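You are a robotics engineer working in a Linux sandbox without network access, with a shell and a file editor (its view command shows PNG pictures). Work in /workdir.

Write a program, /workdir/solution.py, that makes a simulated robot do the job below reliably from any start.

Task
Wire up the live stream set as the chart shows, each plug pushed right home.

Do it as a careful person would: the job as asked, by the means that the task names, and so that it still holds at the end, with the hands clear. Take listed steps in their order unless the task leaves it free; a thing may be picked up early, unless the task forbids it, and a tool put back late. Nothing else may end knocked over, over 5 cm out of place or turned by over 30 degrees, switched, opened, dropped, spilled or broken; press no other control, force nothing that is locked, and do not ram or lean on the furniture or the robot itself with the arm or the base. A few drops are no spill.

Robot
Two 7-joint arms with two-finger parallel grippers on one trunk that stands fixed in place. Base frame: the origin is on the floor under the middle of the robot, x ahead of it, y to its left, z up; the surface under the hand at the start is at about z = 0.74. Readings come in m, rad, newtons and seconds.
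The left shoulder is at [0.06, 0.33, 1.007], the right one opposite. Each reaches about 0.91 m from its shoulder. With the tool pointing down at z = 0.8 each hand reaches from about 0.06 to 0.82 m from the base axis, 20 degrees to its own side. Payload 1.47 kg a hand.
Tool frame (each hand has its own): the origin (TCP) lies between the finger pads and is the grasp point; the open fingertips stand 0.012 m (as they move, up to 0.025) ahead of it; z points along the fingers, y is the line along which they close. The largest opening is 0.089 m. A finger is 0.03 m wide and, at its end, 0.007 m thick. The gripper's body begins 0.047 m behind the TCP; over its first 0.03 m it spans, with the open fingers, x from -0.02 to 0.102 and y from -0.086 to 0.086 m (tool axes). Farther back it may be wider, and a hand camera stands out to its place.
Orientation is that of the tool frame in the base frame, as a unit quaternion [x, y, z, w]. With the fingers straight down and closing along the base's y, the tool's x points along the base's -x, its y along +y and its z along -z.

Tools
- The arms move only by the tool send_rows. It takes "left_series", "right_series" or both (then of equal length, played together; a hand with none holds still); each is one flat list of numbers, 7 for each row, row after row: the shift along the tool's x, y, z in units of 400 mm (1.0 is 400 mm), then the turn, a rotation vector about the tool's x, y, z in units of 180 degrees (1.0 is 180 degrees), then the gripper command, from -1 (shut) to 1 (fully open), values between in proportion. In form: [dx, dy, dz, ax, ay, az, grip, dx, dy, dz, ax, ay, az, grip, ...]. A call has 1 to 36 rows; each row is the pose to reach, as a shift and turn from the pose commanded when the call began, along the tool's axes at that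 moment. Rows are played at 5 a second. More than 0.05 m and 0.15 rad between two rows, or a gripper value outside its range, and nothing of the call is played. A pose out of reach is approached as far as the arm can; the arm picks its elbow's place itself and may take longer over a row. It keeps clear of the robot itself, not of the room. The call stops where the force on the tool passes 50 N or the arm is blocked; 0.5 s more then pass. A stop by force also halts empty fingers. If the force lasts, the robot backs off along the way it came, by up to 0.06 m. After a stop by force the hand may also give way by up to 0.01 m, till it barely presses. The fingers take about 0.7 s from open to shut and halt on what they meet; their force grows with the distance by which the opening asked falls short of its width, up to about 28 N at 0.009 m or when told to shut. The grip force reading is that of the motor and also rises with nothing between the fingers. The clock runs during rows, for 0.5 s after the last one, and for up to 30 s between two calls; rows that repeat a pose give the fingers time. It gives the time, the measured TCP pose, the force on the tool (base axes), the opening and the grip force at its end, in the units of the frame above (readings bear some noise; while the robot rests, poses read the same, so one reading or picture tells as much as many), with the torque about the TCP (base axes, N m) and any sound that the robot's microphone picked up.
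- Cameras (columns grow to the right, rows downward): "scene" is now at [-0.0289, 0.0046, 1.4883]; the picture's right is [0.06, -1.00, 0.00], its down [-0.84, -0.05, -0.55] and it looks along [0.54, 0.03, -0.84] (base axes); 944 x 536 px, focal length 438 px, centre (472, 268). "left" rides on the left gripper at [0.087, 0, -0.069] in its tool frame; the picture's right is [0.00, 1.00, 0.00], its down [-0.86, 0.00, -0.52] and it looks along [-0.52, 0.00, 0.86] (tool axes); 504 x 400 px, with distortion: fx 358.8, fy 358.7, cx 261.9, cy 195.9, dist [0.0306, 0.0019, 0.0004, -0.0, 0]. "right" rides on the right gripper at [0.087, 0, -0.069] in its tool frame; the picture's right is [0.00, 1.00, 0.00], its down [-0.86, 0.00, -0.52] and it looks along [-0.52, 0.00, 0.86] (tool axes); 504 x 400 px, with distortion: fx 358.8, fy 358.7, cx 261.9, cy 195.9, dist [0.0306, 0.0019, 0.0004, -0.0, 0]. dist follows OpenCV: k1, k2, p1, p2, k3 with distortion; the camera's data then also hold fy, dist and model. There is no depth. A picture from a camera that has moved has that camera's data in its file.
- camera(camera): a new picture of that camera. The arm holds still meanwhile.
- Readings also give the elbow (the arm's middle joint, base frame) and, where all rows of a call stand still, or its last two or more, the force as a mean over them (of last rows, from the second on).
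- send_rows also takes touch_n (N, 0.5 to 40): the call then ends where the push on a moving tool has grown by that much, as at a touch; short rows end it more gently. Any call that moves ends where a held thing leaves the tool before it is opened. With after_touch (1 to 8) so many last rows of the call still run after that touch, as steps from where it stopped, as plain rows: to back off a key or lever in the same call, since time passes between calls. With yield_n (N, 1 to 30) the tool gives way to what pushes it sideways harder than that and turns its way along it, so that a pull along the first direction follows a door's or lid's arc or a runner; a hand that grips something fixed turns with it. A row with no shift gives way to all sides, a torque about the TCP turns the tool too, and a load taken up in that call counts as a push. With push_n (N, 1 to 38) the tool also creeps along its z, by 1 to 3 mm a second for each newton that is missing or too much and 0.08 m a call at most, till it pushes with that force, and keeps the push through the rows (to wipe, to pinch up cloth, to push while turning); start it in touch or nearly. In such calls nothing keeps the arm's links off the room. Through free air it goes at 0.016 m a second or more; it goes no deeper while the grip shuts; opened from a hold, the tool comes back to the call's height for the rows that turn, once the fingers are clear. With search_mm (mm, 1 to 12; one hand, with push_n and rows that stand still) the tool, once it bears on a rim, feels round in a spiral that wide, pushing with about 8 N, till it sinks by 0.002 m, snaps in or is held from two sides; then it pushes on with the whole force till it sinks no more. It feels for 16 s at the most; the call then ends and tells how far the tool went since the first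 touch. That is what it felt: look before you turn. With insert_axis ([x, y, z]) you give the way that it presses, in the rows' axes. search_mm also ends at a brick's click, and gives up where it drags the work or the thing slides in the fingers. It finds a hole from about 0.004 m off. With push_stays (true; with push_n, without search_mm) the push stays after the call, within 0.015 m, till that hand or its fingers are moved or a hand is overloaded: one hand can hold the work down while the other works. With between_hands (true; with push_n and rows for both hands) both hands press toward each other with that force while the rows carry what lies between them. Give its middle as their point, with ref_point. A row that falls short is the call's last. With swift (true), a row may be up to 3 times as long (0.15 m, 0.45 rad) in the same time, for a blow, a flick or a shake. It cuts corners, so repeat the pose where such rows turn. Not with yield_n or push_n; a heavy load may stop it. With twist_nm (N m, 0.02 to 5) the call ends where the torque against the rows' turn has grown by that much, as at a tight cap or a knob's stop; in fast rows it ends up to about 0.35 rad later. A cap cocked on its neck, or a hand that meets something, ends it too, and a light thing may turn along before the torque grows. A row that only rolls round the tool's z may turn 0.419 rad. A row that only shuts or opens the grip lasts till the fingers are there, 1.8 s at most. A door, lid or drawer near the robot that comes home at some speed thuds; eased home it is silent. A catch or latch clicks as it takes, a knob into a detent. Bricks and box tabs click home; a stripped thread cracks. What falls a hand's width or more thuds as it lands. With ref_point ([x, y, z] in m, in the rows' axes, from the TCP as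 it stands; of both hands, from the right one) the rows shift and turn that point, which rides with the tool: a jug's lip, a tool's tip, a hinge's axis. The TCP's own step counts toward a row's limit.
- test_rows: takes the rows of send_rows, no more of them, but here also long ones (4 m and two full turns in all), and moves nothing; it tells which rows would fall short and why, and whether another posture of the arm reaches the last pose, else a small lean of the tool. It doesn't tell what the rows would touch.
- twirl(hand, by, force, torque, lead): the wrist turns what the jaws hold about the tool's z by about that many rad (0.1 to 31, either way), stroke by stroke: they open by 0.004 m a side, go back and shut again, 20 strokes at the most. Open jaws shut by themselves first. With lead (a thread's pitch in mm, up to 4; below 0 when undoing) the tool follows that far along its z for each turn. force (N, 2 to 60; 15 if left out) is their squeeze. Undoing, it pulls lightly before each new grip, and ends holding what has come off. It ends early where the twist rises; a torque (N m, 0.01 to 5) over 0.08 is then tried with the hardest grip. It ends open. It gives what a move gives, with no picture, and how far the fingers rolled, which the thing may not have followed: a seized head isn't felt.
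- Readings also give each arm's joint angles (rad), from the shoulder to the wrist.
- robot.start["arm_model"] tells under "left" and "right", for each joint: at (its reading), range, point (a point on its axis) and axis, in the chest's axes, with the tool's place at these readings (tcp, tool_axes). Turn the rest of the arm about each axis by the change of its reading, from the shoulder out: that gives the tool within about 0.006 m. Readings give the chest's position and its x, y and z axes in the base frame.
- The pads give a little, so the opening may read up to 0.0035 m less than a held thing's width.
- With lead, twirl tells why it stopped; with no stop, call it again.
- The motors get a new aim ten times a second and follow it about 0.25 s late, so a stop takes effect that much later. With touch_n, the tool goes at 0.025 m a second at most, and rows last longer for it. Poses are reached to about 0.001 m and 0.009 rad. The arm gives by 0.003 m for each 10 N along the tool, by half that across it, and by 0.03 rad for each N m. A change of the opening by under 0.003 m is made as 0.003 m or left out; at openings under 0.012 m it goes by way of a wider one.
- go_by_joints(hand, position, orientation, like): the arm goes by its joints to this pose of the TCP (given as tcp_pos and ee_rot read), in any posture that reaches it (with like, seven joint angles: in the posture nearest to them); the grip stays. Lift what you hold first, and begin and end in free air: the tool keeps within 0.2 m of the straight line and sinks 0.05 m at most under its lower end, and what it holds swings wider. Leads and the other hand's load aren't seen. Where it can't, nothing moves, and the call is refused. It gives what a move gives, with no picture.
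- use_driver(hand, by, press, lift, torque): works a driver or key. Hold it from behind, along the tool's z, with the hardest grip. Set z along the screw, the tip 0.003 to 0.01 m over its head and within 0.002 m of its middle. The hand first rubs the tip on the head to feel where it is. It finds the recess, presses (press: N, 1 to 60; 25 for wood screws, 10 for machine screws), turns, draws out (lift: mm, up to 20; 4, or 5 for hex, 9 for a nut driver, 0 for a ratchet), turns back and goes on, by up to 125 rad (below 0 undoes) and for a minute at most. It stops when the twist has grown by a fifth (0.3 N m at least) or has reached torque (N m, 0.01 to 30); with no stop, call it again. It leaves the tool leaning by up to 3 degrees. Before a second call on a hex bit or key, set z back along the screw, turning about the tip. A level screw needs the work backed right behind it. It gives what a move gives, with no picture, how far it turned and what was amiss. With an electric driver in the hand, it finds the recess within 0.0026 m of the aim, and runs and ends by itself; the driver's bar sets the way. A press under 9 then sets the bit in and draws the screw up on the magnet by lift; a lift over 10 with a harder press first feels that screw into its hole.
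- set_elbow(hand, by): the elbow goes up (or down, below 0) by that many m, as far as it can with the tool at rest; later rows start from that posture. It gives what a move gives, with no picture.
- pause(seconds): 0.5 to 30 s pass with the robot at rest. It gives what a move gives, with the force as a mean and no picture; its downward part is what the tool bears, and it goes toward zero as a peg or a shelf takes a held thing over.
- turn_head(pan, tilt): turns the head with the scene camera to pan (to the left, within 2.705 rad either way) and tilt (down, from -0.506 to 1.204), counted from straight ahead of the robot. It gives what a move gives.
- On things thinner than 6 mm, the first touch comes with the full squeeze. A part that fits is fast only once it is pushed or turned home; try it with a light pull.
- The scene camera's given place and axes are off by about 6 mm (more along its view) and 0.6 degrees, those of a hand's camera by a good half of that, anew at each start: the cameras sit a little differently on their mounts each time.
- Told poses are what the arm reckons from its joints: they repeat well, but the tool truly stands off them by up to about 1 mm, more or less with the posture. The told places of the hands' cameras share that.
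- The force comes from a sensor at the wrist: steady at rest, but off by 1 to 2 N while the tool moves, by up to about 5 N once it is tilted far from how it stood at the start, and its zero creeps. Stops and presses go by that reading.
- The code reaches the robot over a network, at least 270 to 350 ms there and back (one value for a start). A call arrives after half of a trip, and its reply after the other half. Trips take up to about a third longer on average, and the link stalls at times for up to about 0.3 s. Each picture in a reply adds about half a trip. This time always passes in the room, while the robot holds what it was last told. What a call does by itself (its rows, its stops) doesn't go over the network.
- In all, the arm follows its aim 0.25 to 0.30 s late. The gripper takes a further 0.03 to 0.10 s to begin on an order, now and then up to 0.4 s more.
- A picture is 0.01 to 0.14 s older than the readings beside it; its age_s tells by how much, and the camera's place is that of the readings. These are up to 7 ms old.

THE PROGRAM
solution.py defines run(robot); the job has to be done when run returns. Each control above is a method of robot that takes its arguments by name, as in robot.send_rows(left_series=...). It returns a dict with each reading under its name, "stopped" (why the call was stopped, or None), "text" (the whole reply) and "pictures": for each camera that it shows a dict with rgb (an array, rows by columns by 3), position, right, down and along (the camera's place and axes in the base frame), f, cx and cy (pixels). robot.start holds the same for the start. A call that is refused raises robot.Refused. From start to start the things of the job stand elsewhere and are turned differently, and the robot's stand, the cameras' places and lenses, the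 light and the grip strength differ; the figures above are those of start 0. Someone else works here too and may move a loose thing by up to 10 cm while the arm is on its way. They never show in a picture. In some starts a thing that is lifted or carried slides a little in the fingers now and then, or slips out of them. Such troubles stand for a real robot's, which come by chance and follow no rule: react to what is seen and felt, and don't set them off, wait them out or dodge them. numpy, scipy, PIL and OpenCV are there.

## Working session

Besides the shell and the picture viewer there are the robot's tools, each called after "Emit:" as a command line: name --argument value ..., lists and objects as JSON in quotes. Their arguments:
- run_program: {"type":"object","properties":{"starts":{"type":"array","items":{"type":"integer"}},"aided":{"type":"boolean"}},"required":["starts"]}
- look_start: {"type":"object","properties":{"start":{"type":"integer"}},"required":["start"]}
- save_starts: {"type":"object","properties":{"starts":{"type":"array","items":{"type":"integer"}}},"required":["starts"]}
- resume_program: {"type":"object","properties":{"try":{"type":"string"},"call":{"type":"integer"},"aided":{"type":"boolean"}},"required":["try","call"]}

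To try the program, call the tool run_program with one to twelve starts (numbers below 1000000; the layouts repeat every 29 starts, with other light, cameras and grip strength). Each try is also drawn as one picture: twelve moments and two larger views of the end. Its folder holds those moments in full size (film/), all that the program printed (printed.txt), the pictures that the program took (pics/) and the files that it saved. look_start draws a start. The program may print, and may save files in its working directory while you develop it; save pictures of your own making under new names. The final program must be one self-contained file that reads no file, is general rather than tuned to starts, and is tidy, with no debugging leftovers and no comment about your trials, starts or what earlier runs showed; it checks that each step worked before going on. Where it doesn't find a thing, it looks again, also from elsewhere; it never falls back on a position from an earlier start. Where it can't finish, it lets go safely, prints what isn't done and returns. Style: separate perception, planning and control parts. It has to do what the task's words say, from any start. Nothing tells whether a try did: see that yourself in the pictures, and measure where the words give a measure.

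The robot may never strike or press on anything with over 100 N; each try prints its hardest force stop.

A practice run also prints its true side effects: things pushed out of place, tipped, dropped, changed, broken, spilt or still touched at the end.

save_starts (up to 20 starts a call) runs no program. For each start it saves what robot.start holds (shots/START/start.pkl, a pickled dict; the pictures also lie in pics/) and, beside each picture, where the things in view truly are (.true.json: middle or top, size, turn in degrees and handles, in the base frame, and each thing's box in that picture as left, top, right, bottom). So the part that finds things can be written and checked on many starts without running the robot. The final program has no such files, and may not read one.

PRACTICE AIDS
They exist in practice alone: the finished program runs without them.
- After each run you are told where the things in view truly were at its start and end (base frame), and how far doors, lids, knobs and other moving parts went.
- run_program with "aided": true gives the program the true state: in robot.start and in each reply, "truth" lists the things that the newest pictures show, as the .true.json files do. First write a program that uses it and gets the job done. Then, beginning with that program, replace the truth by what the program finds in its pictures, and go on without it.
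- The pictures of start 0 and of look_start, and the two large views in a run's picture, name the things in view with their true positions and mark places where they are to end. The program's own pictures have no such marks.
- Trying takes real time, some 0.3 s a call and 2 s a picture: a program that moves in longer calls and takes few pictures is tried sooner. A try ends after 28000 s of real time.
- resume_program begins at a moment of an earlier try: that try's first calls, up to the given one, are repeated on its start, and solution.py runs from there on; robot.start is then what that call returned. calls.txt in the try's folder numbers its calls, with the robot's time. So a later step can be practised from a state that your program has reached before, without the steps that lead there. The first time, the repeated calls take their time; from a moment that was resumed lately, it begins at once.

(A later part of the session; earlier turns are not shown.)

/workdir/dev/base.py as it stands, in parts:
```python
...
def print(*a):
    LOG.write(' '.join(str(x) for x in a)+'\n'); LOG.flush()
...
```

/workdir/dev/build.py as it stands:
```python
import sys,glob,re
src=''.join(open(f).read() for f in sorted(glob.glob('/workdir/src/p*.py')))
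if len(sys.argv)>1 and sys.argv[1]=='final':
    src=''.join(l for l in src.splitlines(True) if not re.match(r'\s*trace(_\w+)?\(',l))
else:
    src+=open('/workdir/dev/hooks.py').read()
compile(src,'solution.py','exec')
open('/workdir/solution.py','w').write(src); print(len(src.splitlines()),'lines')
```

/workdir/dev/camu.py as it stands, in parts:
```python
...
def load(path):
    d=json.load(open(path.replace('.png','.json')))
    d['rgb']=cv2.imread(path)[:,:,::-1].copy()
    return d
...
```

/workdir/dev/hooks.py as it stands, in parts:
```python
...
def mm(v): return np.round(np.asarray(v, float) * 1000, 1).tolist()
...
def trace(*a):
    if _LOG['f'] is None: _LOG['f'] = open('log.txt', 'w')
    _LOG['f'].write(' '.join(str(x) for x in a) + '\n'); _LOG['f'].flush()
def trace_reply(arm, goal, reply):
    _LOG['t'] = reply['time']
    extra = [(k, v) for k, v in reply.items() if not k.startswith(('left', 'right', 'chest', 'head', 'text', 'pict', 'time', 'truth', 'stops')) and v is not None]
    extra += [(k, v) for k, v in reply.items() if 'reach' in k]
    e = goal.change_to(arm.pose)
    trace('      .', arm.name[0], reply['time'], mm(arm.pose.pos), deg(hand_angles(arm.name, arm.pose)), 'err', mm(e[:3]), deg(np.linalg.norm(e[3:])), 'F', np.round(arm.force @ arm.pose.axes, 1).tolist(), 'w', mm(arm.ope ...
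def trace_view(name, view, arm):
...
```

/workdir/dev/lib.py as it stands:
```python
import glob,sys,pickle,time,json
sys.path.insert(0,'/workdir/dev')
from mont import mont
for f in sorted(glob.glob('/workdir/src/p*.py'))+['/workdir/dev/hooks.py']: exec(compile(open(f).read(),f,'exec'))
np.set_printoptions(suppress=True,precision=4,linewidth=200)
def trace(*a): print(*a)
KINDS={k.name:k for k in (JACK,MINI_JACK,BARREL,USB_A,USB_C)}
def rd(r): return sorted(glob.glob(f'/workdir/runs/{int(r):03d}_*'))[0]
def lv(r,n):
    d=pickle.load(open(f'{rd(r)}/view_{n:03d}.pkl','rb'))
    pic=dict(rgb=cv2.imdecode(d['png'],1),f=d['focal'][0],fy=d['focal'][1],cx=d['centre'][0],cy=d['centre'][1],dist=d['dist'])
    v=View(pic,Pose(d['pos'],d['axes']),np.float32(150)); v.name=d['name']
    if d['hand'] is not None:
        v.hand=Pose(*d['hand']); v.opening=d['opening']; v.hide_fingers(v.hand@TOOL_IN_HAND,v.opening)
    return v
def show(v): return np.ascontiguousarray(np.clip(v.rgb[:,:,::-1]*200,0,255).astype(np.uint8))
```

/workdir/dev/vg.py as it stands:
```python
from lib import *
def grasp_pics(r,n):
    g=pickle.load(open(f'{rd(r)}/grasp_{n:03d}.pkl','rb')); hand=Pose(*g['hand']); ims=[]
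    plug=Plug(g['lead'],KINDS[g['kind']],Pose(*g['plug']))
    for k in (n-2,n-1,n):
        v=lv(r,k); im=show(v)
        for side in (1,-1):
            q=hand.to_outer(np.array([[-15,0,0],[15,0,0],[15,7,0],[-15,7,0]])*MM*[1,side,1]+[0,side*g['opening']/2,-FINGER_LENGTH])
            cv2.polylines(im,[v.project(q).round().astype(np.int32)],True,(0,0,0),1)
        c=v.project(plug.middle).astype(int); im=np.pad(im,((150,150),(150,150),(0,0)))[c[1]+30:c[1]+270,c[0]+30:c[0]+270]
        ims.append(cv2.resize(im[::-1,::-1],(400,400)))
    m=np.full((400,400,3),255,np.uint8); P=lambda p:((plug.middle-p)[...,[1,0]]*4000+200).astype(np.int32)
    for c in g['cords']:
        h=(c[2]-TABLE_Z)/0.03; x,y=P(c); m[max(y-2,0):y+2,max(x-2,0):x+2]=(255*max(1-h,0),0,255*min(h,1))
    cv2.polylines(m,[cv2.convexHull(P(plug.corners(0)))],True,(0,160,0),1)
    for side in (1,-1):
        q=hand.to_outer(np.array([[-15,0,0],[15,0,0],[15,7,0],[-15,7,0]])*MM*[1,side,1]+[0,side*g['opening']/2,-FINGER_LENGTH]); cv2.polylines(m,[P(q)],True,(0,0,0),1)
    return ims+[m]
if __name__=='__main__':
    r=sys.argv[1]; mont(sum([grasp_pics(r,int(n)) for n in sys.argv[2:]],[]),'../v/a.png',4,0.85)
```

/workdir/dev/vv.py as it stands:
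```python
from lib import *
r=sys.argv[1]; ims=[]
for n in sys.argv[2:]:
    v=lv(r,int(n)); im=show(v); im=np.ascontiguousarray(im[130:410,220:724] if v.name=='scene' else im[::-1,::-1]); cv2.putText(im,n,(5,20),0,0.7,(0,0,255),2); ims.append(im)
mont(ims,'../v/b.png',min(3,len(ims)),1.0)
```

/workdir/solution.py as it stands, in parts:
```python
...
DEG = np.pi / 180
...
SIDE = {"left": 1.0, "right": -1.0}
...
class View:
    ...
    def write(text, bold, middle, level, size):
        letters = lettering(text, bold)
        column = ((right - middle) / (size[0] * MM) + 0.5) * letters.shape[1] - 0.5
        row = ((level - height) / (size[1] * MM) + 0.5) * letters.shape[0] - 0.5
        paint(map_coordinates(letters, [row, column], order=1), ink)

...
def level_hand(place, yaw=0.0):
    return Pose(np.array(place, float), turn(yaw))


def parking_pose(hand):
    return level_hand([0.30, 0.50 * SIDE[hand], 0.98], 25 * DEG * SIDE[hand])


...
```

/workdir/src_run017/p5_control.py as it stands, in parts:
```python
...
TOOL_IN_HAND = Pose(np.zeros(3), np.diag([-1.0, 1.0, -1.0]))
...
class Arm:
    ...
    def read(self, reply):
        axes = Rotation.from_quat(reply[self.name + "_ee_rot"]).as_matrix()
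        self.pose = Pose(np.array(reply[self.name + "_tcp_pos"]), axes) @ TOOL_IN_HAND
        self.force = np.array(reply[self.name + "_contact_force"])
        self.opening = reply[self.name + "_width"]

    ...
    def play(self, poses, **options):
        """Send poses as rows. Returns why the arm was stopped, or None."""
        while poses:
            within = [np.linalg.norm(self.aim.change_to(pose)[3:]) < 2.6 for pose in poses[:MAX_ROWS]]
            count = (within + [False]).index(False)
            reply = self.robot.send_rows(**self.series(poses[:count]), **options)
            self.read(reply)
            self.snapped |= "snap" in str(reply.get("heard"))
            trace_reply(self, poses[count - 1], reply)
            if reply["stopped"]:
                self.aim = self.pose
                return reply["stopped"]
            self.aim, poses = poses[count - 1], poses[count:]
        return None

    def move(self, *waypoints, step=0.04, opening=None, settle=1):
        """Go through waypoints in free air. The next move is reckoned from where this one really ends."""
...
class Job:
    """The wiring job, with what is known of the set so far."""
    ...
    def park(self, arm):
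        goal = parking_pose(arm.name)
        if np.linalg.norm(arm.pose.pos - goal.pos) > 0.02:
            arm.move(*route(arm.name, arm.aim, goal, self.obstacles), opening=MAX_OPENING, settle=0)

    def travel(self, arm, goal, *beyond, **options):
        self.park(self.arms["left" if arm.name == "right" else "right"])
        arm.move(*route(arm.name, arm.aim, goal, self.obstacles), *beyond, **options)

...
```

```bash
cd /workdir && for s in 0 1 2 3 4 5 7 8; do echo "== $s"; grep -E "^(NEXT|SETBACK|  grasp|  width)" runs/017_start$s/log.txt | awk '/^NEXT/{printf "\n%s", $0; next} {sub(/^ +grasp [a-z]+ lead to [a-z ]+[A-Z]+/,""); sub(/SETBACK \[.*\] /," !!"); printf " |%s", $0}' | grep '!!' | cut -c1-260; done
```

```text
== 0
== 1
NEXT red lead to charger SOUND | left firm cost 1.0 open 28.0 angles [1.5, 0.0, 0.0] hold [20.0, 0.0, -21.4] place None |  width 17.8 z 0.3 | !!the left hand was stopped: stopped in row 5 (left hand): the held thing left the tool; the commanded pose is now the
NEXT green lead to mixer LIVE | left firm cost 2.2 open 27.5 angles [76.5, 0.0, 0.0] hold [20.0, 0.0, -20.5] place None |  width 11.5 z -0.4 |  width 11.9 z 0.4 |  width 11.9 z 1.0 | !!the push was stopped | !!the fingers came down on something | !!the fingers
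NEXT red lead to mixer POWER | left firm cost 5.0 open 22.5 angles [14.3, -8.0, 0.0] hold [25.5, 0.0, -30.7] place None | !!the fingers came down on something
NEXT red lead to mixer POWER | left firm cost 5.0 open 22.5 angles [14.5, -8.0, 0.0] hold [25.5, -0.0, -30.7] place None | !!the fingers came down on something
NEXT red lead to mixer POWER | left firm cost 6.0 open 22.5 angles [14.4, -8.0, 0.0] hold [25.5, 0.0, -30.7] place None | !!the fingers came down on something
NEXT red lead to mixer POWER | left firm cost 5.5 open 22.5 angles [14.2, -8.0, -0.0] hold [25.5, -0.0, -30.7] place None | !!the fingers came down on something
NEXT red lead to mixer POWER | left firm cost 5.5 open 22.5 angles [14.3, -8.0, -0.0] hold [25.5, -0.0, -30.7] place None | !!the fingers came down on something
NEXT red lead to mixer POWER | left firm cost 5.5 open 22.5 angles [14.4, -8.0, 0.0] hold [25.5, -0.0, -30.7] place None | !!the fingers came down on something
NEXT red lead to mixer POWER | left firm cost 6.5 open 22.5 angles [14.4, -8.0, 0.0] hold [25.5, -0.0, -30.7] place None | !!the fingers came down on something
== 2
NEXT red lead to mixer POWER | left LOOSE cost 4.2 open 24.0 angles [18.5, 0.0, 0.0] hold [9.0, 0.0, -21.7] place [636.3, 150.8, 744.8] |  width 14.0 z 0.8 | !!the plug had to be laid out first
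NEXT green lead to phone dock AUDIO | right LOOSE cost 1.0 open 22.0 angles [-81.2, 0.0, 0.0] hold [20.0, 0.0, -20.5] place [556.9, -121.3, 746.0] |  width 12.0 z 0.3 | !!the plug had to be laid out first
NEXT green lead to phone dock AUDIO | right LOOSE cost 1.0 open 22.0 angles [-58.7, 0.0, 0.0] hold [20.0, 0.0, -20.5] place [556.9, -121.3, 746.0] |  width 11.5 z 0.5 | !!the plug had to be laid out first
NEXT green lead to phone dock AUDIO | right LOOSE cost 1.0 open 22.0 angles [-57.7, 0.0, 0.0] hold [20.0, 0.0, -20.5] place [556.9, -121.3, 746.0] |  width 11.5 z 0.2 | !!the plug had to be laid out first
NEXT green lead to phone dock AUDIO | right firm cost 1.0 open 22.0 angles [-56.0, 0.0, 0.0] hold [20.0, 0.0, -20.5] place None |  width 11.5 z -0.2 | !!the plug has slid in the fingers
== 3
NEXT green lead to phone dock AUDIO | right LOOSE cost 1.0 open 22.0 angles [-27.5, 0.0, 0.0] hold [20.0, 0.0, -20.5] place [569.2, -222.0, 746.0] |  width 11.9 z 0.3 | !!the plug had to be laid out first
NEXT red lead to charger SOUND | left LOOSE cost 4.5 open 25.5 angles [-5.5, 0.0, 0.0] hold [9.0, 0.0, -21.4] place [551.2, -20.7, 745.1] |  width 18.1 z -0.4 | !!the plug had to be laid out first
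== 4
NEXT yellow lead to charger LAMP | right firm cost 1.0 open 23.0 angles [5.1, 0.0, 0.0] hold [20.0, 0.0, -20.0] place None |  width 12.8 z 0.0 | !!the plug has slid in the fingers
NEXT green lead to mixer LIVE | right firm cost 1.0 open 22.0 angles [36.5, 0.0, 0.0] hold [20.0, 0.0, -20.5] place None |  width 12.0 z -0.1 |  width 12.0 z 0.1 |  width 12.0 z 0.5 |  width 12.0 z 0.2 |  width 12.0 z 0.2 |  width 11.6 z -11.7 | !!the push was
NEXT blue lead to charger PHONE | right LOOSE cost 6.5 open 26.5 angles [3.6, 0.0, 0.0] hold [3.0, -0.0, -21.4] place [528.3, -114.1, 745.1] |  width 18.0 z 0.2 | !!the plug had to be laid out first
NEXT blue lead to charger PHONE | right LOOSE cost 12.9 open 14.5 angles [20.6, 0.0, 0.0] hold [87.9, 2.1, -15.0] place [548.2, -94.0, 745.1] |  width 3.6 z 0.0 | !!the plug had to be laid out first
NEXT blue lead to charger PHONE | right LOOSE cost 10.4 open 17.0 angles [-19.0, 0.0, 0.0] hold [71.4, -22.7, -20.4] place [528.2, -94.1, 745.1] | !!the fingers came down on something
NEXT blue lead to charger PHONE | right LOOSE cost 9.9 open 17.0 angles [-15.0, 0.0, 0.0] hold [72.1, -21.0, -20.4] place [528.2, -94.1, 745.1] | !!the fingers came down on something
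NEXT blue lead to charger PHONE | right LOOSE cost 10.0 open 17.0 angles [-10.0, 0.0, 0.0] hold [72.5, -20.4, -20.4] place [528.2, -94.1, 745.1] |  width 3.2 z 0.2 | !!the plug had to be laid out first
NEXT blue lead to charger PHONE | right LOOSE cost 6.0 open 25.5 angles [-5.4, 0.0, 0.0] hold [3.0, -0.0, -21.4] place [548.2, -94.0, 745.1] |  width 18.0 z -0.4 | !!the plug had to be laid out first
== 5
NEXT yellow lead to ring light POWER | right LOOSE cost 14.8 open 17.0 angles [-14.5, 0.0, 0.0] hold [93.7, 2.0, -19.0] place [599.3, -344.8, 746.5] |  width 3.6 z -0.1 | !!the plug had to be laid out first
NEXT yellow lead to ring light POWER | right firm cost 1.0 open 23.0 angles [-61.3, 0.0, 0.0] hold [20.0, 0.0, -20.0] place None |  width 12.9 z -0.3 | !!no loose plug is in sight | !!no loose plug is in sight
NEXT blue lead to phone dock POWER | !!the views of the plug don't agree
NEXT blue lead to phone dock POWER | !!the views of the plug don't agree | !!no loose plug is in sight
NEXT blue lead to phone dock POWER | !!the views of the plug don't agree | !!no loose plug is in sight | !!the fingers came down on something |  width 11.9 z -0.1 |  width 0.0 z -1.1 | !!the fingers shut on nothing |  width 0.0 z -1.2 | !!the fingers shut on n
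== 7
NEXT green lead to phone dock AUDIO | left LOOSE cost 1.0 open 22.0 angles [16.6, 0.0, 0.0] hold [20.0, 0.0, -20.5] place [661.4, -79.9, 746.0] |  width 12.0 z 0.1 | !!the plug had to be laid out first
NEXT green lead to mixer LIVE | left LOOSE cost 12.7 open 18.7 angles [79.7, 0.0, 0.0] hold [44.0, 0.0, -23.8] place [600.0, 161.2, 746.0] |  width 7.2 z 0.3 | !!the left hand was stopped: stopped in row 21 (left hand): the held thing left the tool; the comman
== 8
NEXT green lead to mixer LIVE | left firm cost 1.0 open 22.0 angles [-2.9, 0.0, 0.0] hold [20.0, 0.0, -20.5] place None |  width 12.0 z -0.4 |  width 11.6 z -0.7 |  width 12.0 z 0.3 |  width 12.0 z -0.2 |  width 12.0 z -0.4 |  width 12.0 z 0.7 |  width 11.6 z 
NEXT red lead to mixer POWER | left firm cost 1.0 open 24.0 angles [73.1, -8.0, -0.0] hold [20.0, 0.0, -26.6] place None | !!the fingers came down on something
NEXT red lead to mixer POWER | left firm cost 1.0 open 24.0 angles [74.2, -8.0, 0.0] hold [20.0, 0.0, -26.6] place None | !!the fingers came down on something
NEXT blue lead to charger PHONE | right firm cost 3.0 open 24.7 angles [-71.1, -8.0, 0.0] hold [20.0, -0.0, -26.3] place None | !!the fingers came down on something
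NEXT blue lead to charger PHONE | right LOOSE cost 5.7 open 24.7 angles [-70.6, 0.0, 0.0] hold [20.0, -0.0, -24.7] place [672.7, -69.5, 745.1] |  width 18.0 z 0.3 | !!the plug had to be laid out first
NEXT blue lead to charger PHONE | right firm cost 1.0 open 28.0 angles [24.7, -15.0, 0.0] hold [19.2, 0.0, -30.4] place None |  width 18.0 z 0.5 | !!the socket can't be seen | !!the socket can't be seen
NEXT blue lead to charger PHONE | !!the views of the plug don't agree
NEXT blue lead to charger PHONE | !!the views of the plug don't agree |  width 0.0 z 1.9 | !!the fingers shut on nothing | !!the fingers came down on something |  width 0.0 z 1.9 | !!the fingers shut on nothing |  width 0.0 z 1.8 | !!the fingers shut on nothin
```

```bash
cd /workdir && grep -n -A7 "grasp red lead to mixer POWER" runs/017_start1/log.txt | cut -c1-250 | head -36; echo; grep -n -A6 -E "grasp (red lead to mixer POWER|blue lead to charger PHONE)" runs/017_start8/log.txt | cut -c1-250 | head -60; grep -h "grasp.*-8.0\|grasp.*-15.0" runs/017*/log.txt | cut -c1-140
```

```text
798:  grasp red lead to mixer POWER left firm cost 5.0 open 22.5 angles [14.3, -8.0, 0.0] hold [25.5, 0.0, -30.7] place None
799-      . l 1000.3 [574.0, 198.3, 803.1] [14.4, -8.2, 0.2] err [-20.7, 6.3, 9.4] 0.3 F [-0.4, 0.2, -0.4] w 22.7 
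800-      . l 1002.6 [574.2, 198.5, 777.7] [14.4, -8.2, 0.2] err [-20.5, 6.5, 9.0] 0.3 F [-0.4, 0.3, -0.6] w 22.7 
801-SETBACK ['red lead to mixer POWER'] the fingers came down on something
802-      . l 1004.3 [574.1, 198.5, 777.8] [14.4, -8.2, 0.2] err [-20.6, 6.5, 9.1] 0.3 F [-0.4, 0.3, -0.6] w 34.7 
803-      . l 1006.0 [573.5, 198.7, 853.5] [14.4, -8.2, 0.2] err [-21.0, 6.9, 9.5] 0.3 F [-0.4, 0.3, -0.9] w 34.7 
804-      . l 1008.1 [573.7, 198.2, 853.0] [14.5, -0.2, -0.0] err [-22.1, 6.3, 6.0] 0.3 F [-0.0, 0.2, -0.5] w 88.9 
805-      . l 1020.2 [336.7, 198.3, 1002.8] [14.5, -0.3, -0.0] err [-22.4, 6.5, 5.8] 0.4 F [-0.3, 0.1, -0.3] w 88.9 
--
824:  grasp red lead to mixer POWER left firm cost 5.0 open 22.5 angles [14.5, -8.0, 0.0] hold [25.5, -0.0, -30.7] place None
825-      . l 1038.1 [573.7, 199.0, 803.2] [14.3, -8.3, -0.0] err [-21.0, 7.2, 9.6] 0.4 F [-0.4, 0.2, -0.6] w 22.7 
826-      . l 1040.3 [574.4, 198.2, 778.2] [14.3, -8.3, -0.0] err [-20.5, 6.2, 9.5] 0.4 F [-0.5, -0.1, -0.4] w 22.7 
827-SETBACK ['red lead to mixer POWER'] the fingers came down on something
828-      . l 1042.0 [574.3, 198.2, 777.9] [14.3, -8.3, -0.0] err [-20.6, 6.3, 9.2] 0.4 F [-0.5, -0.1, -0.3] w 34.7 
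829-      . l 1043.7 [574.3, 198.9, 853.7] [14.3, -8.3, -0.0] err [-20.4, 6.9, 9.6] 0.4 F [-0.3, 0.1, -0.6] w 34.7 
830-      . l 1045.8 [574.4, 198.4, 853.3] [14.7, -0.0, 0.1] err [-21.6, 6.4, 6.3] 0.3 F [-0.3, 0.1, -0.5] w 88.9 
831-      . l 1057.9 [336.7, 198.1, 1002.3] [14.7, -0.1, 0.2] err [-22.4, 6.3, 5.3] 0.3 F [-0.2, -0.3, -0.7] w 88.9 
--
850:  grasp red lead to mixer POWER left firm cost 6.0 open 22.5 angles [14.4, -8.0, 0.0] hold [25.5, 0.0, -30.7] place None
851-      . l 1075.6 [574.0, 198.7, 803.1] [14.2, -8.2, 0.0] err [-20.6, 6.7, 9.4] 0.3 F [-0.5, 0.1, -0.6] w 22.7 
852-      . l 1077.9 [574.3, 198.4, 777.6] [14.2, -8.2, 0.0] err [-20.4, 6.3, 8.9] 0.3 F [-0.3, 0.2, -0.6] w 22.7 
853-SETBACK ['red lead to mixer POWER'] the fingers came down on something
854-      . l 1079.5 [574.0, 198.5, 777.3] [14.2, -8.2, 0.0] err [-20.7, 6.5, 8.6] 0.3 F [-0.3, 0.2, -0.6] w 34.7 
855-      . l 1081.2 [573.5, 198.9, 853.1] [14.2, -8.2, 0.0] err [-21.0, 7.0, 9.1] 0.3 F [-0.6, 0.2, -0.6] w 34.7 
856-      . l 1083.3 [573.7, 198.5, 853.5] [14.6, -0.2, 0.1] err [-22.0, 6.6, 6.5] 0.3 F [0.0, 0.2, -0.7] w 88.9 
857-      . l 1095.5 [336.9, 198.2, 1002.1] [14.6, -0.2, 0.1] err [-22.2, 6.3, 5.1] 0.3 F [-0.3, -0.1, -0.6] w 88.9 
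--
876:  grasp red lead to mixer POWER left firm cost 5.5 open 22.5 angles [14.2, -8.0, -0.0] hold [25.5, -0.0, -30.7] place None
877-      . l 1113.0 [574.2, 198.5, 803.3] [14.2, -8.1, -0.1] err [-20.4, 6.4, 9.6] 0.1 F [-0.3, 0.2, -0.5] w 22.7 
878-      . l 1115.3 [574.3, 198.9, 777.2] [14.2, -8.1, -0.1] err [-20.4, 6.8, 8.5] 0.1 F [-0.4, 0.3, -0.6] w 22.7 
879-SETBACK ['red lead to mixer POWER'] the fingers came down on something
880-      . l 1117.0 [574.2, 198.4, 777.7] [14.2, -8.1, -0.1] err [-20.5, 6.3, 9.0] 0.1 F [-0.4, 0.4, -0.7] w 34.7 
881-      . l 1118.7 [574.3, 198.7, 853.0] [14.2, -8.2, -0.1] err [-20.3, 6.6, 8.9] 0.2 F [-0.4, 0.3, -1.0] w 34.7 
882-      . l 1120.8 [574.2, 198.2, 853.0] [14.2, -0.2, 0.1] err [-21.6, 6.1, 6.0] 0.3 F [-0.2, 0.0, -0.6] w 88.6 
883-      . l 1132.9 [337.1, 198.1, 1001.9] [14.4, -0.4, 0.2] err [-22.1, 6.2, 4.9] 0.4 F [-0.2, -0.1, -0.3] w 88.6 
--

809:  grasp red lead to mixer POWER left firm cost 1.0 open 24.0 angles [73.1, -8.0, -0.0] hold [20.0, 0.0, -26.6] place None
810-      . l 913.3 [586.8, 235.0, 797.2] [72.8, -7.0, 1.8] err [0.9, 8.4, 3.8] 2.0 F [0.1, -0.2, -0.3] w 23.6 
811-      . l 915.5 [587.5, 234.6, 775.2] [72.8, -6.9, 1.5] err [1.1, 7.6, 6.8] 1.8 F [0.7, 0.1, 4.7] w 23.6 
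812-SETBACK ['red lead to mixer POWER'] the fingers came down on something
813-      . l 917.2 [578.3, 237.0, 778.7] [72.6, -6.0, 2.9] err [-0.0, 9.6, 3.3] 1.7 F [0.4, -0.2, -0.5] w 23.6 
814-      . l 918.8 [578.4, 237.1, 778.8] [72.6, -6.0, 2.9] err [0.1, 9.5, 3.4] 1.7 F [0.3, -0.3, -0.4] w 35.6 
815-      . l 920.4 [581.0, 237.3, 851.0] [72.6, -5.9, 3.0] err [1.1, 7.1, 3.7] 1.9 F [0.1, -0.2, -0.6] w 35.6 
--
842:  grasp red lead to mixer POWER left firm cost 1.0 open 24.0 angles [74.2, -8.0, 0.0] hold [20.0, 0.0, -26.6] place None
843-      . l 957.4 [586.6, 234.6, 797.2] [73.9, -7.2, 1.8] err [0.7, 8.2, 3.8] 1.9 F [0.1, -0.2, -0.4] w 24.0 
844-      . l 959.9 [586.1, 234.1, 775.8] [73.9, -7.2, 1.8] err [0.6, 8.5, 7.4] 1.9 F [0.7, -0.2, 0.5] w 24.0 [('stopped', "stopped in row 7 (left hand): the force on the tool changed by as much as was asked; the commanded pose now lies on 
845-SETBACK ['red lead to mixer POWER'] the fingers came down on something
846-      . l 961.5 [586.1, 234.1, 775.8] [73.9, -7.2, 1.8] err [0.0, 0.0, 0.0] 0.0 F [0.4, -0.2, -0.3] w 36.0 
847-      . l 963.2 [585.4, 234.7, 847.5] [73.9, -7.2, 1.6] err [0.4, 0.9, 0.4] 0.2 F [0.3, -0.2, -0.2] w 36.0 
848-      . l 965.2 [586.0, 234.8, 847.0] [74.0, -0.1, 0.2] err [0.3, -0.5, -0.5] 0.2 F [0.2, -0.3, -0.3] w 88.8 
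--
875:  grasp blue lead to charger PHONE right firm cost 3.0 open 24.7 angles [-71.1, -8.0, 0.0] hold [20.0, -0.0, -26.3] place None
876-      . r 997.5 [597.3, -128.7, 777.8] [-70.7, -6.6, -1.8] err [-4.1, -11.4, -15.1] 2.3 F [0.1, -0.4, 0.4] w 24.8 
877-      . r 999.0 [597.7, -127.5, 776.9] [-70.7, -6.5, -1.7] err [-1.7, -10.6, 8.9] 2.2 F [0.2, -0.1, 0.3] w 24.8 [('stopped', "stopped in row 4 (right hand): the force on the tool changed by as much as was asked; the commanded pose now lies on
878-SETBACK ['blue lead to charger PHONE'] the fingers came down on something
879-      . r 1000.7 [596.9, -128.2, 776.7] [-70.7, -6.5, -1.7] err [0.4, -1.0, -0.3] 0.0 F [0.2, -0.2, 0.1] w 36.8 
880-      . r 1002.3 [596.9, -128.3, 846.9] [-70.7, -6.5, -1.7] err [0.5, -1.0, -0.2] 0.0 F [0.1, -0.3, -0.0] w 36.8 
881-      . r 1004.1 [597.2, -127.9, 846.7] [-70.8, -0.1, -0.3] err [-0.3, 0.4, -0.2] 0.4 F [0.1, -0.4, 0.3] w 88.8 
--
908:  grasp blue lead to charger PHONE right LOOSE cost 5.7 open 24.7 angles [-70.6, 0.0, 0.0] hold [20.0, -0.0, -24.7] place [672.7, -69.5, 745.1]
909-      . r 1037.1 [609.6, -130.8, 794.7] [-70.9, 0.1, -0.2] err [0.8, 0.1, -0.1] 0.4 F [0.3, -0.3, 0.5] w 24.8 
910-      . r 1039.3 [609.1, -130.0, 770.0] [-70.3, -0.1, 0.2] err [-0.1, -0.1, 0.2] 0.4 F [-0.1, -0.4, 0.4] w 24.8 
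911-      . r 1041.0 [609.2, -130.0, 770.1] [-70.4, -0.1, 0.2] err [-0.1, 0.0, 0.3] 0.3 F [-0.0, -0.3, 0.2] w 18.0 
912-  width 18.0 z 0.3
913-      . r 1045.0 [654.0, -62.5, 783.3] [-20.4, -0.1, 0.2] err [0.0, 0.2, 0.3] 0.4 F [-0.3, -0.2, 0.1] w 18.0 
914-      . r 1046.6 [654.8, -62.1, 770.0] [-19.9, -0.5, -0.1] err [0.6, 0.8, 2.0] 0.5 F [0.5, -0.9, 3.2] w 18.0 
--
1100:  grasp red lead to mixer POWER left firm cost 1.0 open 24.0 angles [75.5, -8.0, 0.0] hold [20.0, 0.0, -26.6] place None
1101-      . l 1252.1 [594.9, 231.4, 793.3] [75.4, -8.0, 0.0] err [-0.6, -0.0, 0.0] 0.1 F [0.3, 0.0, -0.7] w 23.6 
1102-      . l 1254.3 [594.7, 232.2, 768.1] [75.4, -8.0, 0.0] err [0.1, 0.4, -0.3] 0.1 F [0.2, -0.3, -0.4] w 23.6 
1103-      . l 1255.9 [594.8, 232.2, 768.4] [75.4, -8.0, 0.0] err [0.2, 0.3, 0.0] 0.1 F [0.3, -0.2, -0.4] w 14.0 
1104-  width 14.0 z 0.1
1105-      view 188 left
1106-  held 0.64 [1.2, -0.2, -0.0] [0.0, -1.8, 0.4]
--
1168:  grasp blue lead to charger PHONE right firm cost 1.0 open 28.0 angles [24.7, -15.0, 0.0] hold [19.2, 0.0, -30.4] place None
1169-      . r 1337.1 [640.8, -88.1, 794.9] [24.3, -15.0, 0.4] err [-6.7, -1.0, 2.2] 0.5 F [-0.5, -0.1, 0.4] w 27.6 
1170-      . r 1339.3 [640.5, -87.2, 770.2] [24.3, -15.0, 0.4] err [-6.6, -0.1, 2.4] 0.5 F [-0.5, -0.3, 0.3] w 27.6 
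1171-      . r 1340.9 [640.7, -88.1, 770.0] [24.5, -15.0, 0.3] err [-6.8, -1.0, 2.3] 0.3 F [-0.5, -0.2, 0.6] w 18.0 
1172-  width 18.0 z 0.5
1173-      view 201 right
1174-  held 0.64 [8.8, 0.1, 0.0] [-0.0, -3.0, 0.2]
  grasp green lead to phone dock AUDIO right firm cost 6.0 open 18.7 angles [-26.8, -8.0, 0.0] hold [26.1, -0.0, -26.2] place None
  grasp red lead to mixer POWER left firm cost 5.0 open 22.5 angles [14.3, -8.0, 0.0] hold [25.5, 0.0, -30.7] place None
  grasp red lead to mixer POWER left firm cost 5.0 open 22.5 angles [14.5, -8.0, 0.0] hold [25.5, -0.0, -30.7] place None
  grasp red lead to mixer POWER left firm cost 6.0 open 22.5 angles [14.4, -8.0, 0.0] hold [25.5, 0.0, -30.7] place None
  grasp red lead to mixer POWER left firm cost 5.5 open 22.5 angles [14.2, -8.0, -0.0] hold [25.5, -0.0, -30.7] place None
  grasp red lead to mixer POWER left firm cost 5.5 open 22.5 angles [14.3, -8.0, -0.0] hold [25.5, -0.0, -30.7] place None
  grasp red lead to mixer POWER left firm cost 5.5 open 22.5 angles [14.4, -8.0, 0.0] hold [25.5, -0.0, -30.7] place None
  grasp red lead to mixer POWER left firm cost 6.5 open 22.5 angles [14.4, -8.0, 0.0] hold [25.5, -0.0, -30.7] place None
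  grasp red lead to mixer POWER left firm cost 1.0 open 24.0 angles [35.8, -8.0, 0.0] hold [20.0, -0.0, -26.6] place None
  grasp blue lead to charger PHONE right LOOSE cost 12.9 open 14.5 angles [20.6, 0.0, 0.0] hold [87.9, 2.1, -15.0] place [548.2, -94.0, 745.
  grasp blue lead to charger PHONE right LOOSE cost 9.9 open 17.0 angles [-15.0, 0.0, 0.0] hold [72.1, -21.0, -20.4] place [528.2, -94.1, 74
  grasp red lead to charger SOUND left firm cost 1.0 open 28.0 angles [-3.1, -8.0, -0.0] hold [20.0, -0.0, -26.3] place None
  grasp blue lead to charger PHONE right firm cost 1.0 open 28.0 angles [5.0, -8.0, 0.0] hold [20.0, 0.0, -26.3] place None
  grasp blue lead to charger PHONE right firm cost 1.0 open 28.0 angles [29.5, -8.0, 0.0] hold [20.0, -0.0, -26.3] place None
  grasp yellow lead to charger LAMP right firm cost 1.0 open 23.0 angles [-2.6, -8.0, 0.0] hold [20.2, 0.0, -24.9] place None
  grasp red lead to charger SOUND left firm cost 1.0 open 28.0 angles [2.4, -8.0, -0.0] hold [20.0, 0.0, -26.3] place None
  grasp red lead to mixer POWER left firm cost 1.0 open 24.0 angles [73.1, -8.0, -0.0] hold [20.0, 0.0, -26.6] place None
  grasp red lead to mixer POWER left firm cost 1.0 open 24.0 angles [74.2, -8.0, 0.0] hold [20.0, 0.0, -26.6] place None
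  grasp blue lead to charger PHONE right firm cost 3.0 open 24.7 angles [-71.1, -8.0, 0.0] hold [20.0, -0.0, -26.3] place None
  grasp yellow lead to charger LAMP right firm cost 1.0 open 23.0 angles [23.9, -8.0, 0.0] hold [20.2, 0.0, -24.9] place None
  grasp red lead to mixer POWER left firm cost 1.0 open 24.0 angles [75.5, -8.0, 0.0] hold [20.0, 0.0, -26.6] place None
  grasp blue lead to charger PHONE right firm cost 1.0 open 28.0 angles [24.7, -15.0, 0.0] hold [19.2, 0.0, -30.4] place None
```

```bash
cd /workdir && sed -i 's/^from lib import \*/from ld2 import */; s/def grasp_pics(r,n):/def grasp_pics(r,s,n):/; s/{rd(r)}/{rdir(r,s)}/; s/v=lv(r,k)/v=lv2(r,s,k)/; s/grasp_pics(r,int(n)) for n in sys.argv\[2:\]/grasp_pics(r,*map(int,n.split(":"))) for n in sys.argv[2:]/' dev/vg.py && sed -i 's/^from lib import \*/from ld2 import */; s/v=lv(r,int(n))/v=lv2(r,*map(int,n.split(":")))/' dev/vv.py && ls runs/017_start1/grasp* runs/017_start8/grasp* runs/017_start4/grasp* runs/017_start2/grasp* | tr '\n' ' ' | sed 's/runs.017_start//g; s/.grasp_/:/g; s/.pkl//g'
```

```text
1:010 1:026 1:035 1:043 1:051 1:068 1:080 1:088 1:093 1:102 1:133 1:137 1:141 1:145 1:149 1:153 1:157 2:010 2:020 2:030 2:038 2:047 2:057 2:066 2:075 2:083 2:087 2:097 2:101 2:105 2:109 2:115 4:010 4:020 4:031 4:040 4:046 4:055 4:066 4:076 4:146 4:155 4:166 4:175 4:179 4:183 4:187 4:191 4:195 8:010 8:020 8:029 8:091 8:100 8:144 8:148 8:152 8:156 8:160 8:168 8:177 8:187 8:200 
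```

```bash
cd /workdir && cat > dev/errs.py <<'E'
import re,sys,glob,numpy as np
for d in sorted(glob.glob(f'/workdir/runs/{int(sys.argv[1]):03d}_*')):
    L=open(d+'/log.txt').read().splitlines(); bad={'l':False,'r':False}; last={}
    for i,l in enumerate(L):
        m=re.match(r'      \. (\w) (\S+) \[(.*?)\] \[(.*?)\] err \[(.*?)\] (\S+) F \[(.*?)\] w (\S+)(.*)',l)
        if not m: continue
        e=np.linalg.norm(eval(m[5])); F=np.linalg.norm(eval(m[7])); h=m[1]
        if F<2 and 'stopped' not in m[9]:
            b=e>5
            if b and not bad[h]:
                print(d[-10:],i+1); print('   ',L[last[h]].strip()[:330]); print('   ',l.strip()[:260])
            bad[h]=b
        last[h]=i
E
python3 dev/errs.py 17 | cut -c1-300 | head -150; grep -h -o "the commanded pose[^']*" runs/017*/calls.txt | sort | uniq -c; head -c 600 runs/017_start8/calls.txt
```

```text
017_start0 979
    . r 1035.0 [571.1, -241.8, 847.0] [-9.3, 0.2, -0.0] err [-0.4, 0.3, 0.0] 0.3 F [0.3, 0.1, 0.0] w 88.9
    . r 1037.2 [564.3, -324.3, 847.1] [-4.7, 0.2, -0.5] err [5.7, 71.1, 0.1] 4.9 F [0.1, -0.9, -0.1] w 88.9 [('right hand out of reach, approached as far as the arm can', 'row 4 (row 4: joint 1, 3, 7 at its end (1 is at the shoulder); sho
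017_start1 722
    . l 800.4 [359.6, 123.0, 993.9] [17.6, -0.1, 0.2] err [-0.4, 0.2, 0.0] 0.3 F [0.1, 0.1, -0.2] w 88.9
    . l 803.9 [745.7, 117.1, 852.8] [15.1, 0.0, 0.0] err [-17.0, 5.7, 5.8] 0.1 F [-0.3, -0.0, -0.6] w 88.9 [('left hand out of reach, approached as far as the arm can', 'row 13 (row 13: the arm is stretched; short by 0.019 m and 0.0 rad)
017_start2 856
    . r 996.2 [624.7, -244.1, 847.2] [-0.1, 0.3, -0.3] err [0.2, -0.1, 0.2] 0.5 F [-0.4, 0.3, -0.0] w 88.8
    . r 998.5 [633.2, -282.4, 847.0] [-0.9, -0.2, -0.9] err [-26.2, 112.6, 0.0] 1.5 F [-0.3, 0.1, 0.2] w 88.8 [('right hand out of reach, approached as far as the arm can', 'row 3 (row 3: joint 3, 7 at its end (1 is at the shoulder); short
017_start4 721
    . l 775.0 [667.0, 3.2, 793.2] [5.8, -14.8, 8.9] err [1.1, 2.3, -0.8] 0.4 F [0.4, 1.1, -0.6] w 23.6
    . l 776.2 [667.9, 5.4, 820.1] [6.2, -15.0, 8.9] err [-4.6, 0.5, -27.0] 0.6 F [0.4, 0.6, 0.4] w 23.6 [('left hand out of reach, approached as far as the arm can', 'row 2 (row 2: joint 1 at its end (1 is at the shoulder); short by 0
017_start4 818
    . l 908.3 [711.5, 10.0, 792.1] [11.5, -7.7, 8.6] err [-6.1, -1.6, -0.8] 8.5 F [1.9, -1.1, 0.3] w 11.6 [('left hand out of reach, approached as far as the arm can', 'row 1 (row 1: the arm is stretched; short by 0.004 m and 0.122 rad)
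    . l 910.8 [711.5, 9.9, 793.2] [11.4, -7.8, 8.7] err [-6.0, -1.7, 0.3] 8.6 F [0.9, 1.1, 0.3] w 23.6
017_start4 1194
    . l 1385.0 [700.7, 51.2, 846.2] [18.1, 0.0, -0.1] err [0.2, 0.0, -0.8] 0.2 F [0.2, 1.2, 0.1] w 88.8
    . l 1387.4 [709.6, 20.0, 847.3] [17.6, -0.1, -0.2] err [-0.4, 11.5, 0.3] 0.3 F [0.1, 0.8, 0.0] w 88.8 [('left hand out of reach, approached as far as the arm can', 'row 3 (row 3: the arm is stretched; short by 0.011 m and 0.0 rad)')
017_start5 850
    . r 928.9 [695.2, -175.7, 846.7] [4.0, 0.0, -0.1] err [-1.0, -0.0, -0.3] 0.4 F [-1.1, 0.2, -0.2] w 88.8
    . r 932.0 [676.7, -235.2, 847.4] [3.1, 0.0, -0.8] err [6.4, 20.3, 0.4] 1.0 F [-1.4, 0.4, -0.2] w 88.8 [('right hand out of reach, approached as far as the arm can', 'row 4 (row 4: joint 3, 7 at its end (1 is at the shoulder); short
017_start5 1077
    . l 1167.8 [699.0, 105.6, 847.3] [12.7, -0.1, -0.5] err [-0.5, 0.2, 0.3] 0.5 F [-0.2, 0.5, -0.6] w 88.8
    . l 1172.6 [702.5, 63.3, 846.4] [-8.4, -0.1, -0.3] err [-9.7, 19.7, -0.6] 10.0 F [0.0, 0.5, -0.6] w 88.8 [('left hand out of reach, approached as far as the arm can', 'row 5 (row 5: joint 1 at its end (1 is at the shoulder); short by 0
017_start5 1187
    . l 1315.9 [713.0, 104.2, 847.1] [15.7, -0.4, 0.2] err [-0.6, 0.2, 0.1] 0.4 F [-0.8, 0.6, -0.4] w 88.8
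    . l 1319.9 [708.5, 70.2, 847.4] [-2.8, -0.3, 0.1] err [-6.1, 28.1, 0.4] 15.6 F [-0.4, 0.3, -0.2] w 88.8 [('left hand out of reach, approached as far as the arm can', 'row 5 (row 5: joint 1 at its end (1 is at the shoulder); short by 0
017_start8 465
    . l 502.6 [752.8, 65.9, 793.3] [23.3, -14.4, 7.9] err [-28.7, -1.9, 7.9] 7.7 F [0.9, -2.6, 0.1] w 11.6 [('left hand out of reach, approached as far as the arm can', 'row 1 (row 1: the arm is stretched; short by 0.003 m and 0.14 rad)'
    . l 504.8 [753.1, 67.9, 793.3] [23.8, -14.5, 7.9] err [-27.6, -0.2, 7.6] 7.7 F [-0.0, -0.0, -0.1] w 23.6
017_start8 632
    . l 694.0 [701.5, -22.2, 800.2] [-1.7, -2.6, -0.3] err [-7.5, 1.5, 1.3] 1.5 F [5.2, -2.3, -4.4] w 18.0
    . l 696.0 [701.5, -22.2, 800.1] [-1.7, -2.6, -0.3] err [-7.5, 1.5, 1.2] 1.5 F [0.2, 0.1, -0.2] w 30.0
017_start8 717
    . r 802.4 [734.0, -19.8, 795.4] [-11.9, -5.0, 0.5] err [-3.3, -3.3, 1.1] 1.4 F [1.7, -0.8, -0.4] w 18.0
    . r 804.2 [733.1, -18.0, 795.6] [-12.0, -5.0, 0.4] err [-4.5, -1.7, 1.4] 1.4 F [-0.2, -0.0, 0.4] w 30.0
017_start8 1162
    . r 1319.9 [619.4, -78.2, 860.5] [0.0, -0.2, -0.2] err [-0.6, -0.2, -0.5] 0.3 F [-0.2, -0.1, 0.2] w 88.8
    . r 1322.2 [684.5, -38.6, 851.3] [0.0, 0.3, 0.0] err [-5.5, -3.6, 0.3] 0.3 F [-0.2, -0.5, 0.2] w 88.8 [('right hand out of reach, approached as far as the arm can', 'row 4 (row 4: joint 1 at its end (1 is at the shoulder); short by
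017_start8 1356
    . l 1494.2 [713.4, 191.0, 848.8] [28.8, -0.0, -0.4] err [-0.4, 0.1, 1.8] 0.4 F [1.0, 0.1, -0.5] w 88.8
    . l 1498.1 [742.7, 137.1, 846.7] [28.7, 0.2, -0.2] err [0.1, 27.5, -0.3] 0.4 F [1.0, 0.4, -0.8] w 88.8 [('left hand out of reach, approached as far as the arm can', 'row 4 (row 4: joint 1 at its end (1 is at the shoulder); short by 0
017_start8 1519
    . l 1772.5 [359.7, 179.1, 996.7] [29.2, -0.3, -0.1] err [0.4, 1.4, -0.8] 0.3 F [1.0, 0.1, -0.5] w 88.4
    . l 1777.4 [734.4, 117.9, 854.5] [29.1, -0.1, -0.0] err [-16.8, 14.5, 7.5] 0.1 F [0.3, -0.1, -0.6] w 88.4 [('left hand out of reach, approached as far as the arm can', 'row 13 (row 13: joint 1 at its end (1 is at the shoulder); short by
1 1.2 s turn_head
2 3.0 s send_rows
3 4.8 s send_rows
4 7.3 s send_rows
5 7.6 s camera
6 9.9 s send_rows
7 10.2 s camera
8 13.4 s send_rows
9 13.7 s camera
10 16.1 s send_rows
11 16.3 s camera
12 19.6 s send_rows
13 22.2 s send_rows
14 22.5 s camera
15 30.4 s send_rows
16 30.6 s camera
17 33.4 s send_rows
18 33.7 s camera
19 38.1 s send_rows
20 42.8 s send_rows
21 43.1 s camera
22 45.9 s send_rows
23 46.2 s camera
24 49.0 s send_rows
25 49.2 s camera
26 52.9 s send_rows
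27 53.1 s camera
28 60.3 s send_rows
29 60.6 s camera
30 62.8 s send_rows
31 63.1 s camera
32 65.3 s send_rows
33 65.6 s came
```

```bash
cd /workdir && python3 - <<'E'
import pickle,pprint
s=pickle.load(open('shots/0/start.pkl','rb'))
for h in ('left','right'):
    m=s['arm_model'][h]; print(h); 
    if isinstance(m,dict):
        for k,v in m.items():
            if isinstance(v,list) and isinstance(v[0],dict):
                for j in v: print('  ',j)
            else: print('  ',k,v)
E
sed -n '977,986p' runs/017_start0/log.txt | cut -c1-330; echo; sed -n '854,866p' runs/017_start2/log.txt | cut -c1-330; echo;  sed -n '720,730p' runs/017_start1/log.txt | cut -c1-250; echo; sed -n '848,858p' runs/017_start5/log.txt | cut -c1-250
```

```text
left
   at [1.06273, -0.37315, -0.38258, 2.08148, -0.13823, 1.4104, -2.41554]
   range [[-3.05433, 3.05433], [-2.02458, 2.05949], [-3.05433, 3.05433], [-0.05236, 3.15905], [-3.05433, 3.05433], [-1.65806, 3.10669], [-3.05433, 3.05433]]
   point [[0.06, 0.33, 0.0], [0.06, 0.33, 0.0], [0.008, 0.4233, 0.2728], [0.0472, 0.3932, 0.2906], [0.3163, 0.1685, 0.3115], [0.3163, 0.1685, 0.3115], [0.373, 0.118, 0.2145]]
   axis [[0.0, 0.0, -1.0], [0.8737, 0.4865, 0.0], [0.1773, -0.3184, -0.9312], [0.6414, 0.7551, -0.1361], [-0.7379, 0.6556, 0.1602], [0.6642, 0.7476, 0.0], [0.0004, -0.0003, 1.0]]
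   slides [False, False, False, False, False, False, False]
   tcp [0.373, 0.1181, 0.0647]
   tool_axes [[-1.0, 0.0003, 0.0004], [0.0003, 1.0, 0.0003], [-0.0004, 0.0003, -1.0]]
right
   at [1.43885, -0.50981, -0.85067, 2.09893, -0.38135, 1.40813, -2.41938]
   range [[-3.05433, 3.05433], [-2.02458, 2.05949], [-3.05433, 3.05433], [-0.05236, 3.15905], [-3.05433, 3.05433], [-1.65806, 3.10669], [-3.05433, 3.05433]]
   point [[0.06, -0.33, 0.0], [0.06, -0.33, 0.0], [0.0412, -0.4717, 0.2557], [0.0843, -0.447, 0.2726], [0.366, -0.2379, 0.2882], [0.366, -0.2379, 0.2882], [0.4231, -0.1878, 0.1912]]
   axis [[0.0, 0.0, 1.0], [-0.9913, 0.1316, 0.0], [-0.0642, -0.4838, 0.8728], [-0.5673, 0.7373, 0.3669], [0.7415, 0.6511, -0.1619], [-0.6599, 0.7514, -0.0004], [0.0003, -0.0003, -1.0]]
   slides [False, False, False, False, False, False, False]
   tcp [0.4232, -0.1879, 0.0414]
   tool_axes [[-1.0, 0.0016, -0.0003], [0.0016, 1.0, -0.0003], [0.0003, -0.0003, -1.0]]
inspect blue lead to phone dock POWER (605.0, -223.4, -9.4) (604.9, -223.7, -9.2)
  gap fit 0.69 [-0.6, -0.0, -0.0] [0.4, 0.9, -3.8]
      . r 1037.2 [564.3, -324.3, 847.1] [-4.7, 0.2, -0.5] err [5.7, 71.1, 0.1] 4.9 F [0.1, -0.9, -0.1] w 88.9 [('right hand out of reach, approached as far as the arm can', 'row 4 (row 4: joint 1, 3, 7 at its end (1 is at the shoulder); sho
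      view 180 right
inspect yellow lead to ring light POWER (588.8, -395.4, 0.2) (589.2, -395.2, 0.2)
  gap fit 0.74 [-0.2, -0.6, -0.0] [0.0, 1.8, -1.3]
      . r 1040.8 [297.4, -405.5, 981.0] [-29.7, -0.2, -0.4] err [-42.3, 84.5, 1.0] 4.7 F [0.3, -0.3, 0.2] w 88.9 
      . l 1045.1 [609.7, 98.9, 847.1] [5.7, 0.1, -0.2] err [-1.4, -1.7, 0.1] 0.3 F [-0.2, 0.0, 0.5] w 88.9 
      view 181 left
inspect red lead to mixer POWER (638.6, 125.6, 5.7) (638.7, 125.5, 5.6)

inspect blue lead to phone dock POWER (654.5, -220.0, -0.1) (654.4, -220.3, -0.0)
  gap fit 0.68 [-0.6, 0.1, -0.0] [-0.1, 1.4, -1.3]
      . r 998.5 [633.2, -282.4, 847.0] [-0.9, -0.2, -0.9] err [-26.2, 112.6, 0.0] 1.5 F [-0.3, 0.1, 0.2] w 88.8 [('right hand out of reach, approached as far as the arm can', 'row 3 (row 3: joint 3, 7 at its end (1 is at the shoulder); short 
      view 145 right
inspect yellow lead to ring light POWER (689.8, -394.8, 0.2) (689.1, -394.2, 0.2)
  gap fit 0.71 [0.0, -0.8, 0.0] [0.0, -0.2, -1.0]
      . r 1002.8 [271.4, -378.8, 980.3] [-26.0, -0.3, -0.6] err [-77.1, 97.8, 0.3] 1.2 F [-0.2, 0.0, -0.1] w 88.8 

      . l 782.0 [770.9, 123.0, 844.7] [17.5, -4.2, -2.3] err [-0.2, 0.2, 0.8] 4.8 F [-0.3, 0.2, -0.5] w 88.9 [('left hand out of reach, approached as far as the arm can', 'row 3 (row 3: the arm is stretched; short by 0.001 m and 0.087 rad)
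      . l 800.4 [359.6, 123.0, 993.9] [17.6, -0.1, 0.2] err [-0.4, 0.2, 0.0] 0.3 F [0.1, 0.1, -0.2] w 88.9 
      . l 803.9 [745.7, 117.1, 852.8] [15.1, 0.0, 0.0] err [-17.0, 5.7, 5.8] 0.1 F [-0.3, -0.0, -0.6] w 88.9 [('left hand out of reach, approached as far as the arm can', 'row 13 (row 13: the arm is stretched; short by 0.019 m and 0.0 rad)
      view 124 left
inspect green lead to mixer LIVE (775.2, 187.6, 15.2) (776.6, 188.3, 18.1)
  gap fit 0.72 [-6.6, -0.1, -0.0] [0.0, 2.3, 0.5]
      . l 808.7 [747.4, 116.2, 824.2] [18.2, -15.1, 0.0] err [-14.9, 6.5, 10.3] 0.2 F [-0.0, 0.4, -0.2] w 23.4 
      . l 811.0 [747.7, 115.8, 799.6] [18.2, -15.1, 0.0] err [-14.6, 6.0, 10.6] 0.2 F [-0.0, -0.0, -0.1] w 23.4 
SETBACK [] the fingers came down on something
      . l 812.6 [747.2, 116.0, 798.9] [18.2, -15.1, 0.0] err [-15.2, 6.4, 10.0] 0.2 F [-0.2, 0.3, -0.5] w 35.7 
      . l 814.1 [747.4, 116.7, 852.1] [18.2, -15.1, 0.1] err [-15.0, 7.0, 9.3] 0.2 F [-0.3, 0.3, -0.4] w 35.7 

  gap fit 0.0 [-0.0, 0.0, 0.0] [0.0, -0.0, -0.0]
  gap fit 0.0 [-4.0, -0.0, 0.0] [0.0, 0.0, 0.0]
      . r 932.0 [676.7, -235.2, 847.4] [3.1, 0.0, -0.8] err [6.4, 20.3, 0.4] 1.0 F [-1.4, 0.4, -0.2] w 88.8 [('right hand out of reach, approached as far as the arm can', 'row 4 (row 4: joint 3, 7 at its end (1 is at the shoulder); short 
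      view 151 right
inspect blue lead to phone dock POWER (762.4, -189.4, 3.7) (762.0, -189.2, 3.9)
  gap fit 0.12 [1.2, 2.9, 0.0] [-0.1, 2.9, -3.4]
  gap fit 0.12 [1.2, 2.9, 0.0] [-0.1, 2.9, -3.4]
  gap fit 0.04 [-10.0, 0.0, -0.0] [0.1, -0.6, -0.4]
      . r 934.4 [670.9, -273.4, 848.3] [0.1, 0.0, -1.6] err [11.0, 71.9, 1.3] 1.6 F [-1.2, 0.2, -0.2] w 88.8 [('right hand out of reach, approached as far as the arm can', 'row 3 (row 3: joint 3, 7 at its end (1 is at the shoulder); short 
      view 152 right
inspect yellow lead to ring light POWER (689.5, -345.4, -0.2) (689.6, -344.7, 0.5)
```

```bash
cd /workdir && python3 - <<'E'
def sub(path, old, new):
    s=open(path).read(); assert s.count(old)==1,(path,old,s.count(old)); open(path,'w').write(s.replace(old,new))
sub('dev/hooks.py',"""'w', mm(arm.opening), str(extra)[:130] if extra else '')""","""'w', mm(arm.opening), 'J', np.round(reply[arm.name + '_joint angles'], 1).tolist(), str(extra)[:230] if extra else '')""")
sub('src/p5_control.py','''            self.aim, poses = poses[count - 1], poses[count:]
''','''            fell_short = "out of reach" in reply["text"]
            self.aim, poses = self.pose if fell_short else poses[count - 1], poses[count:]
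''')
E
cat > dev/x2.py <<'E'

def run(robot):
    job = Job(robot)
    for arm in job.arms.values():
        s = SIDE[arm.name]
        arm.move(level_hand([0.38, 0.30 * s, 0.98]), settle=0)
    for arm in job.arms.values():
        s = SIDE[arm.name]
        arm.move(level_hand([0.40, 0.30 * s, 0.83]), settle=4)
    for arm in job.arms.values():
        job.park(arm)
    for arm in job.arms.values():
        s = SIDE[arm.name]
        for seq in ([(0.5, 0.2, 0.86), (0.5, 0.4, 0.86)], [(0.5, 0.05, 0.86), (0.5, 0.2, 0.86), (0.5, 0.4, 0.86)], [(0.42, 0.4, 0.86), (0.5, 0.1, 0.86), (0.5, -0.05, 0.86)]):
            trace('== seq')
            for x, y, z in seq:
                job.travel(arm, level_hand([x, y * s, z + 0.0]))
            job.park(arm)
        for yaw in (25, 70):
            goal = level_hand(parking_pose(arm.name).pos, yaw * DEG * s)
            arm.move(goal, settle=5)
            q = (goal @ TOOL_IN_HAND)
            try:
                rep = robot.go_by_joints(hand=arm.name, position=q.pos.tolist(), orientation=Rotation.from_matrix(q.axes).as_quat().tolist(), like=[-0.4, -0.3, 0.0, 1.9, 0.0, 1.5, -2.6])
                arm.read(rep); trace('== joints', yaw); trace_reply(arm, goal, rep); arm.aim = arm.pose
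            except robot.Refused as e:
                trace('refused', e)
            for x, y, z in [(0.5, 0.05, 0.86), (0.5, 0.2, 0.86), (0.5, 0.4, 0.86), (0.5, -0.05, 0.86)]:
                job.travel(arm, level_hand([x, y * s, z]))
            arm.move(goal, settle=5)
        job.park(arm)
E
python3 dev/build.py && cat dev/x2.py >> solution.py
```

```text
1803 lines
```

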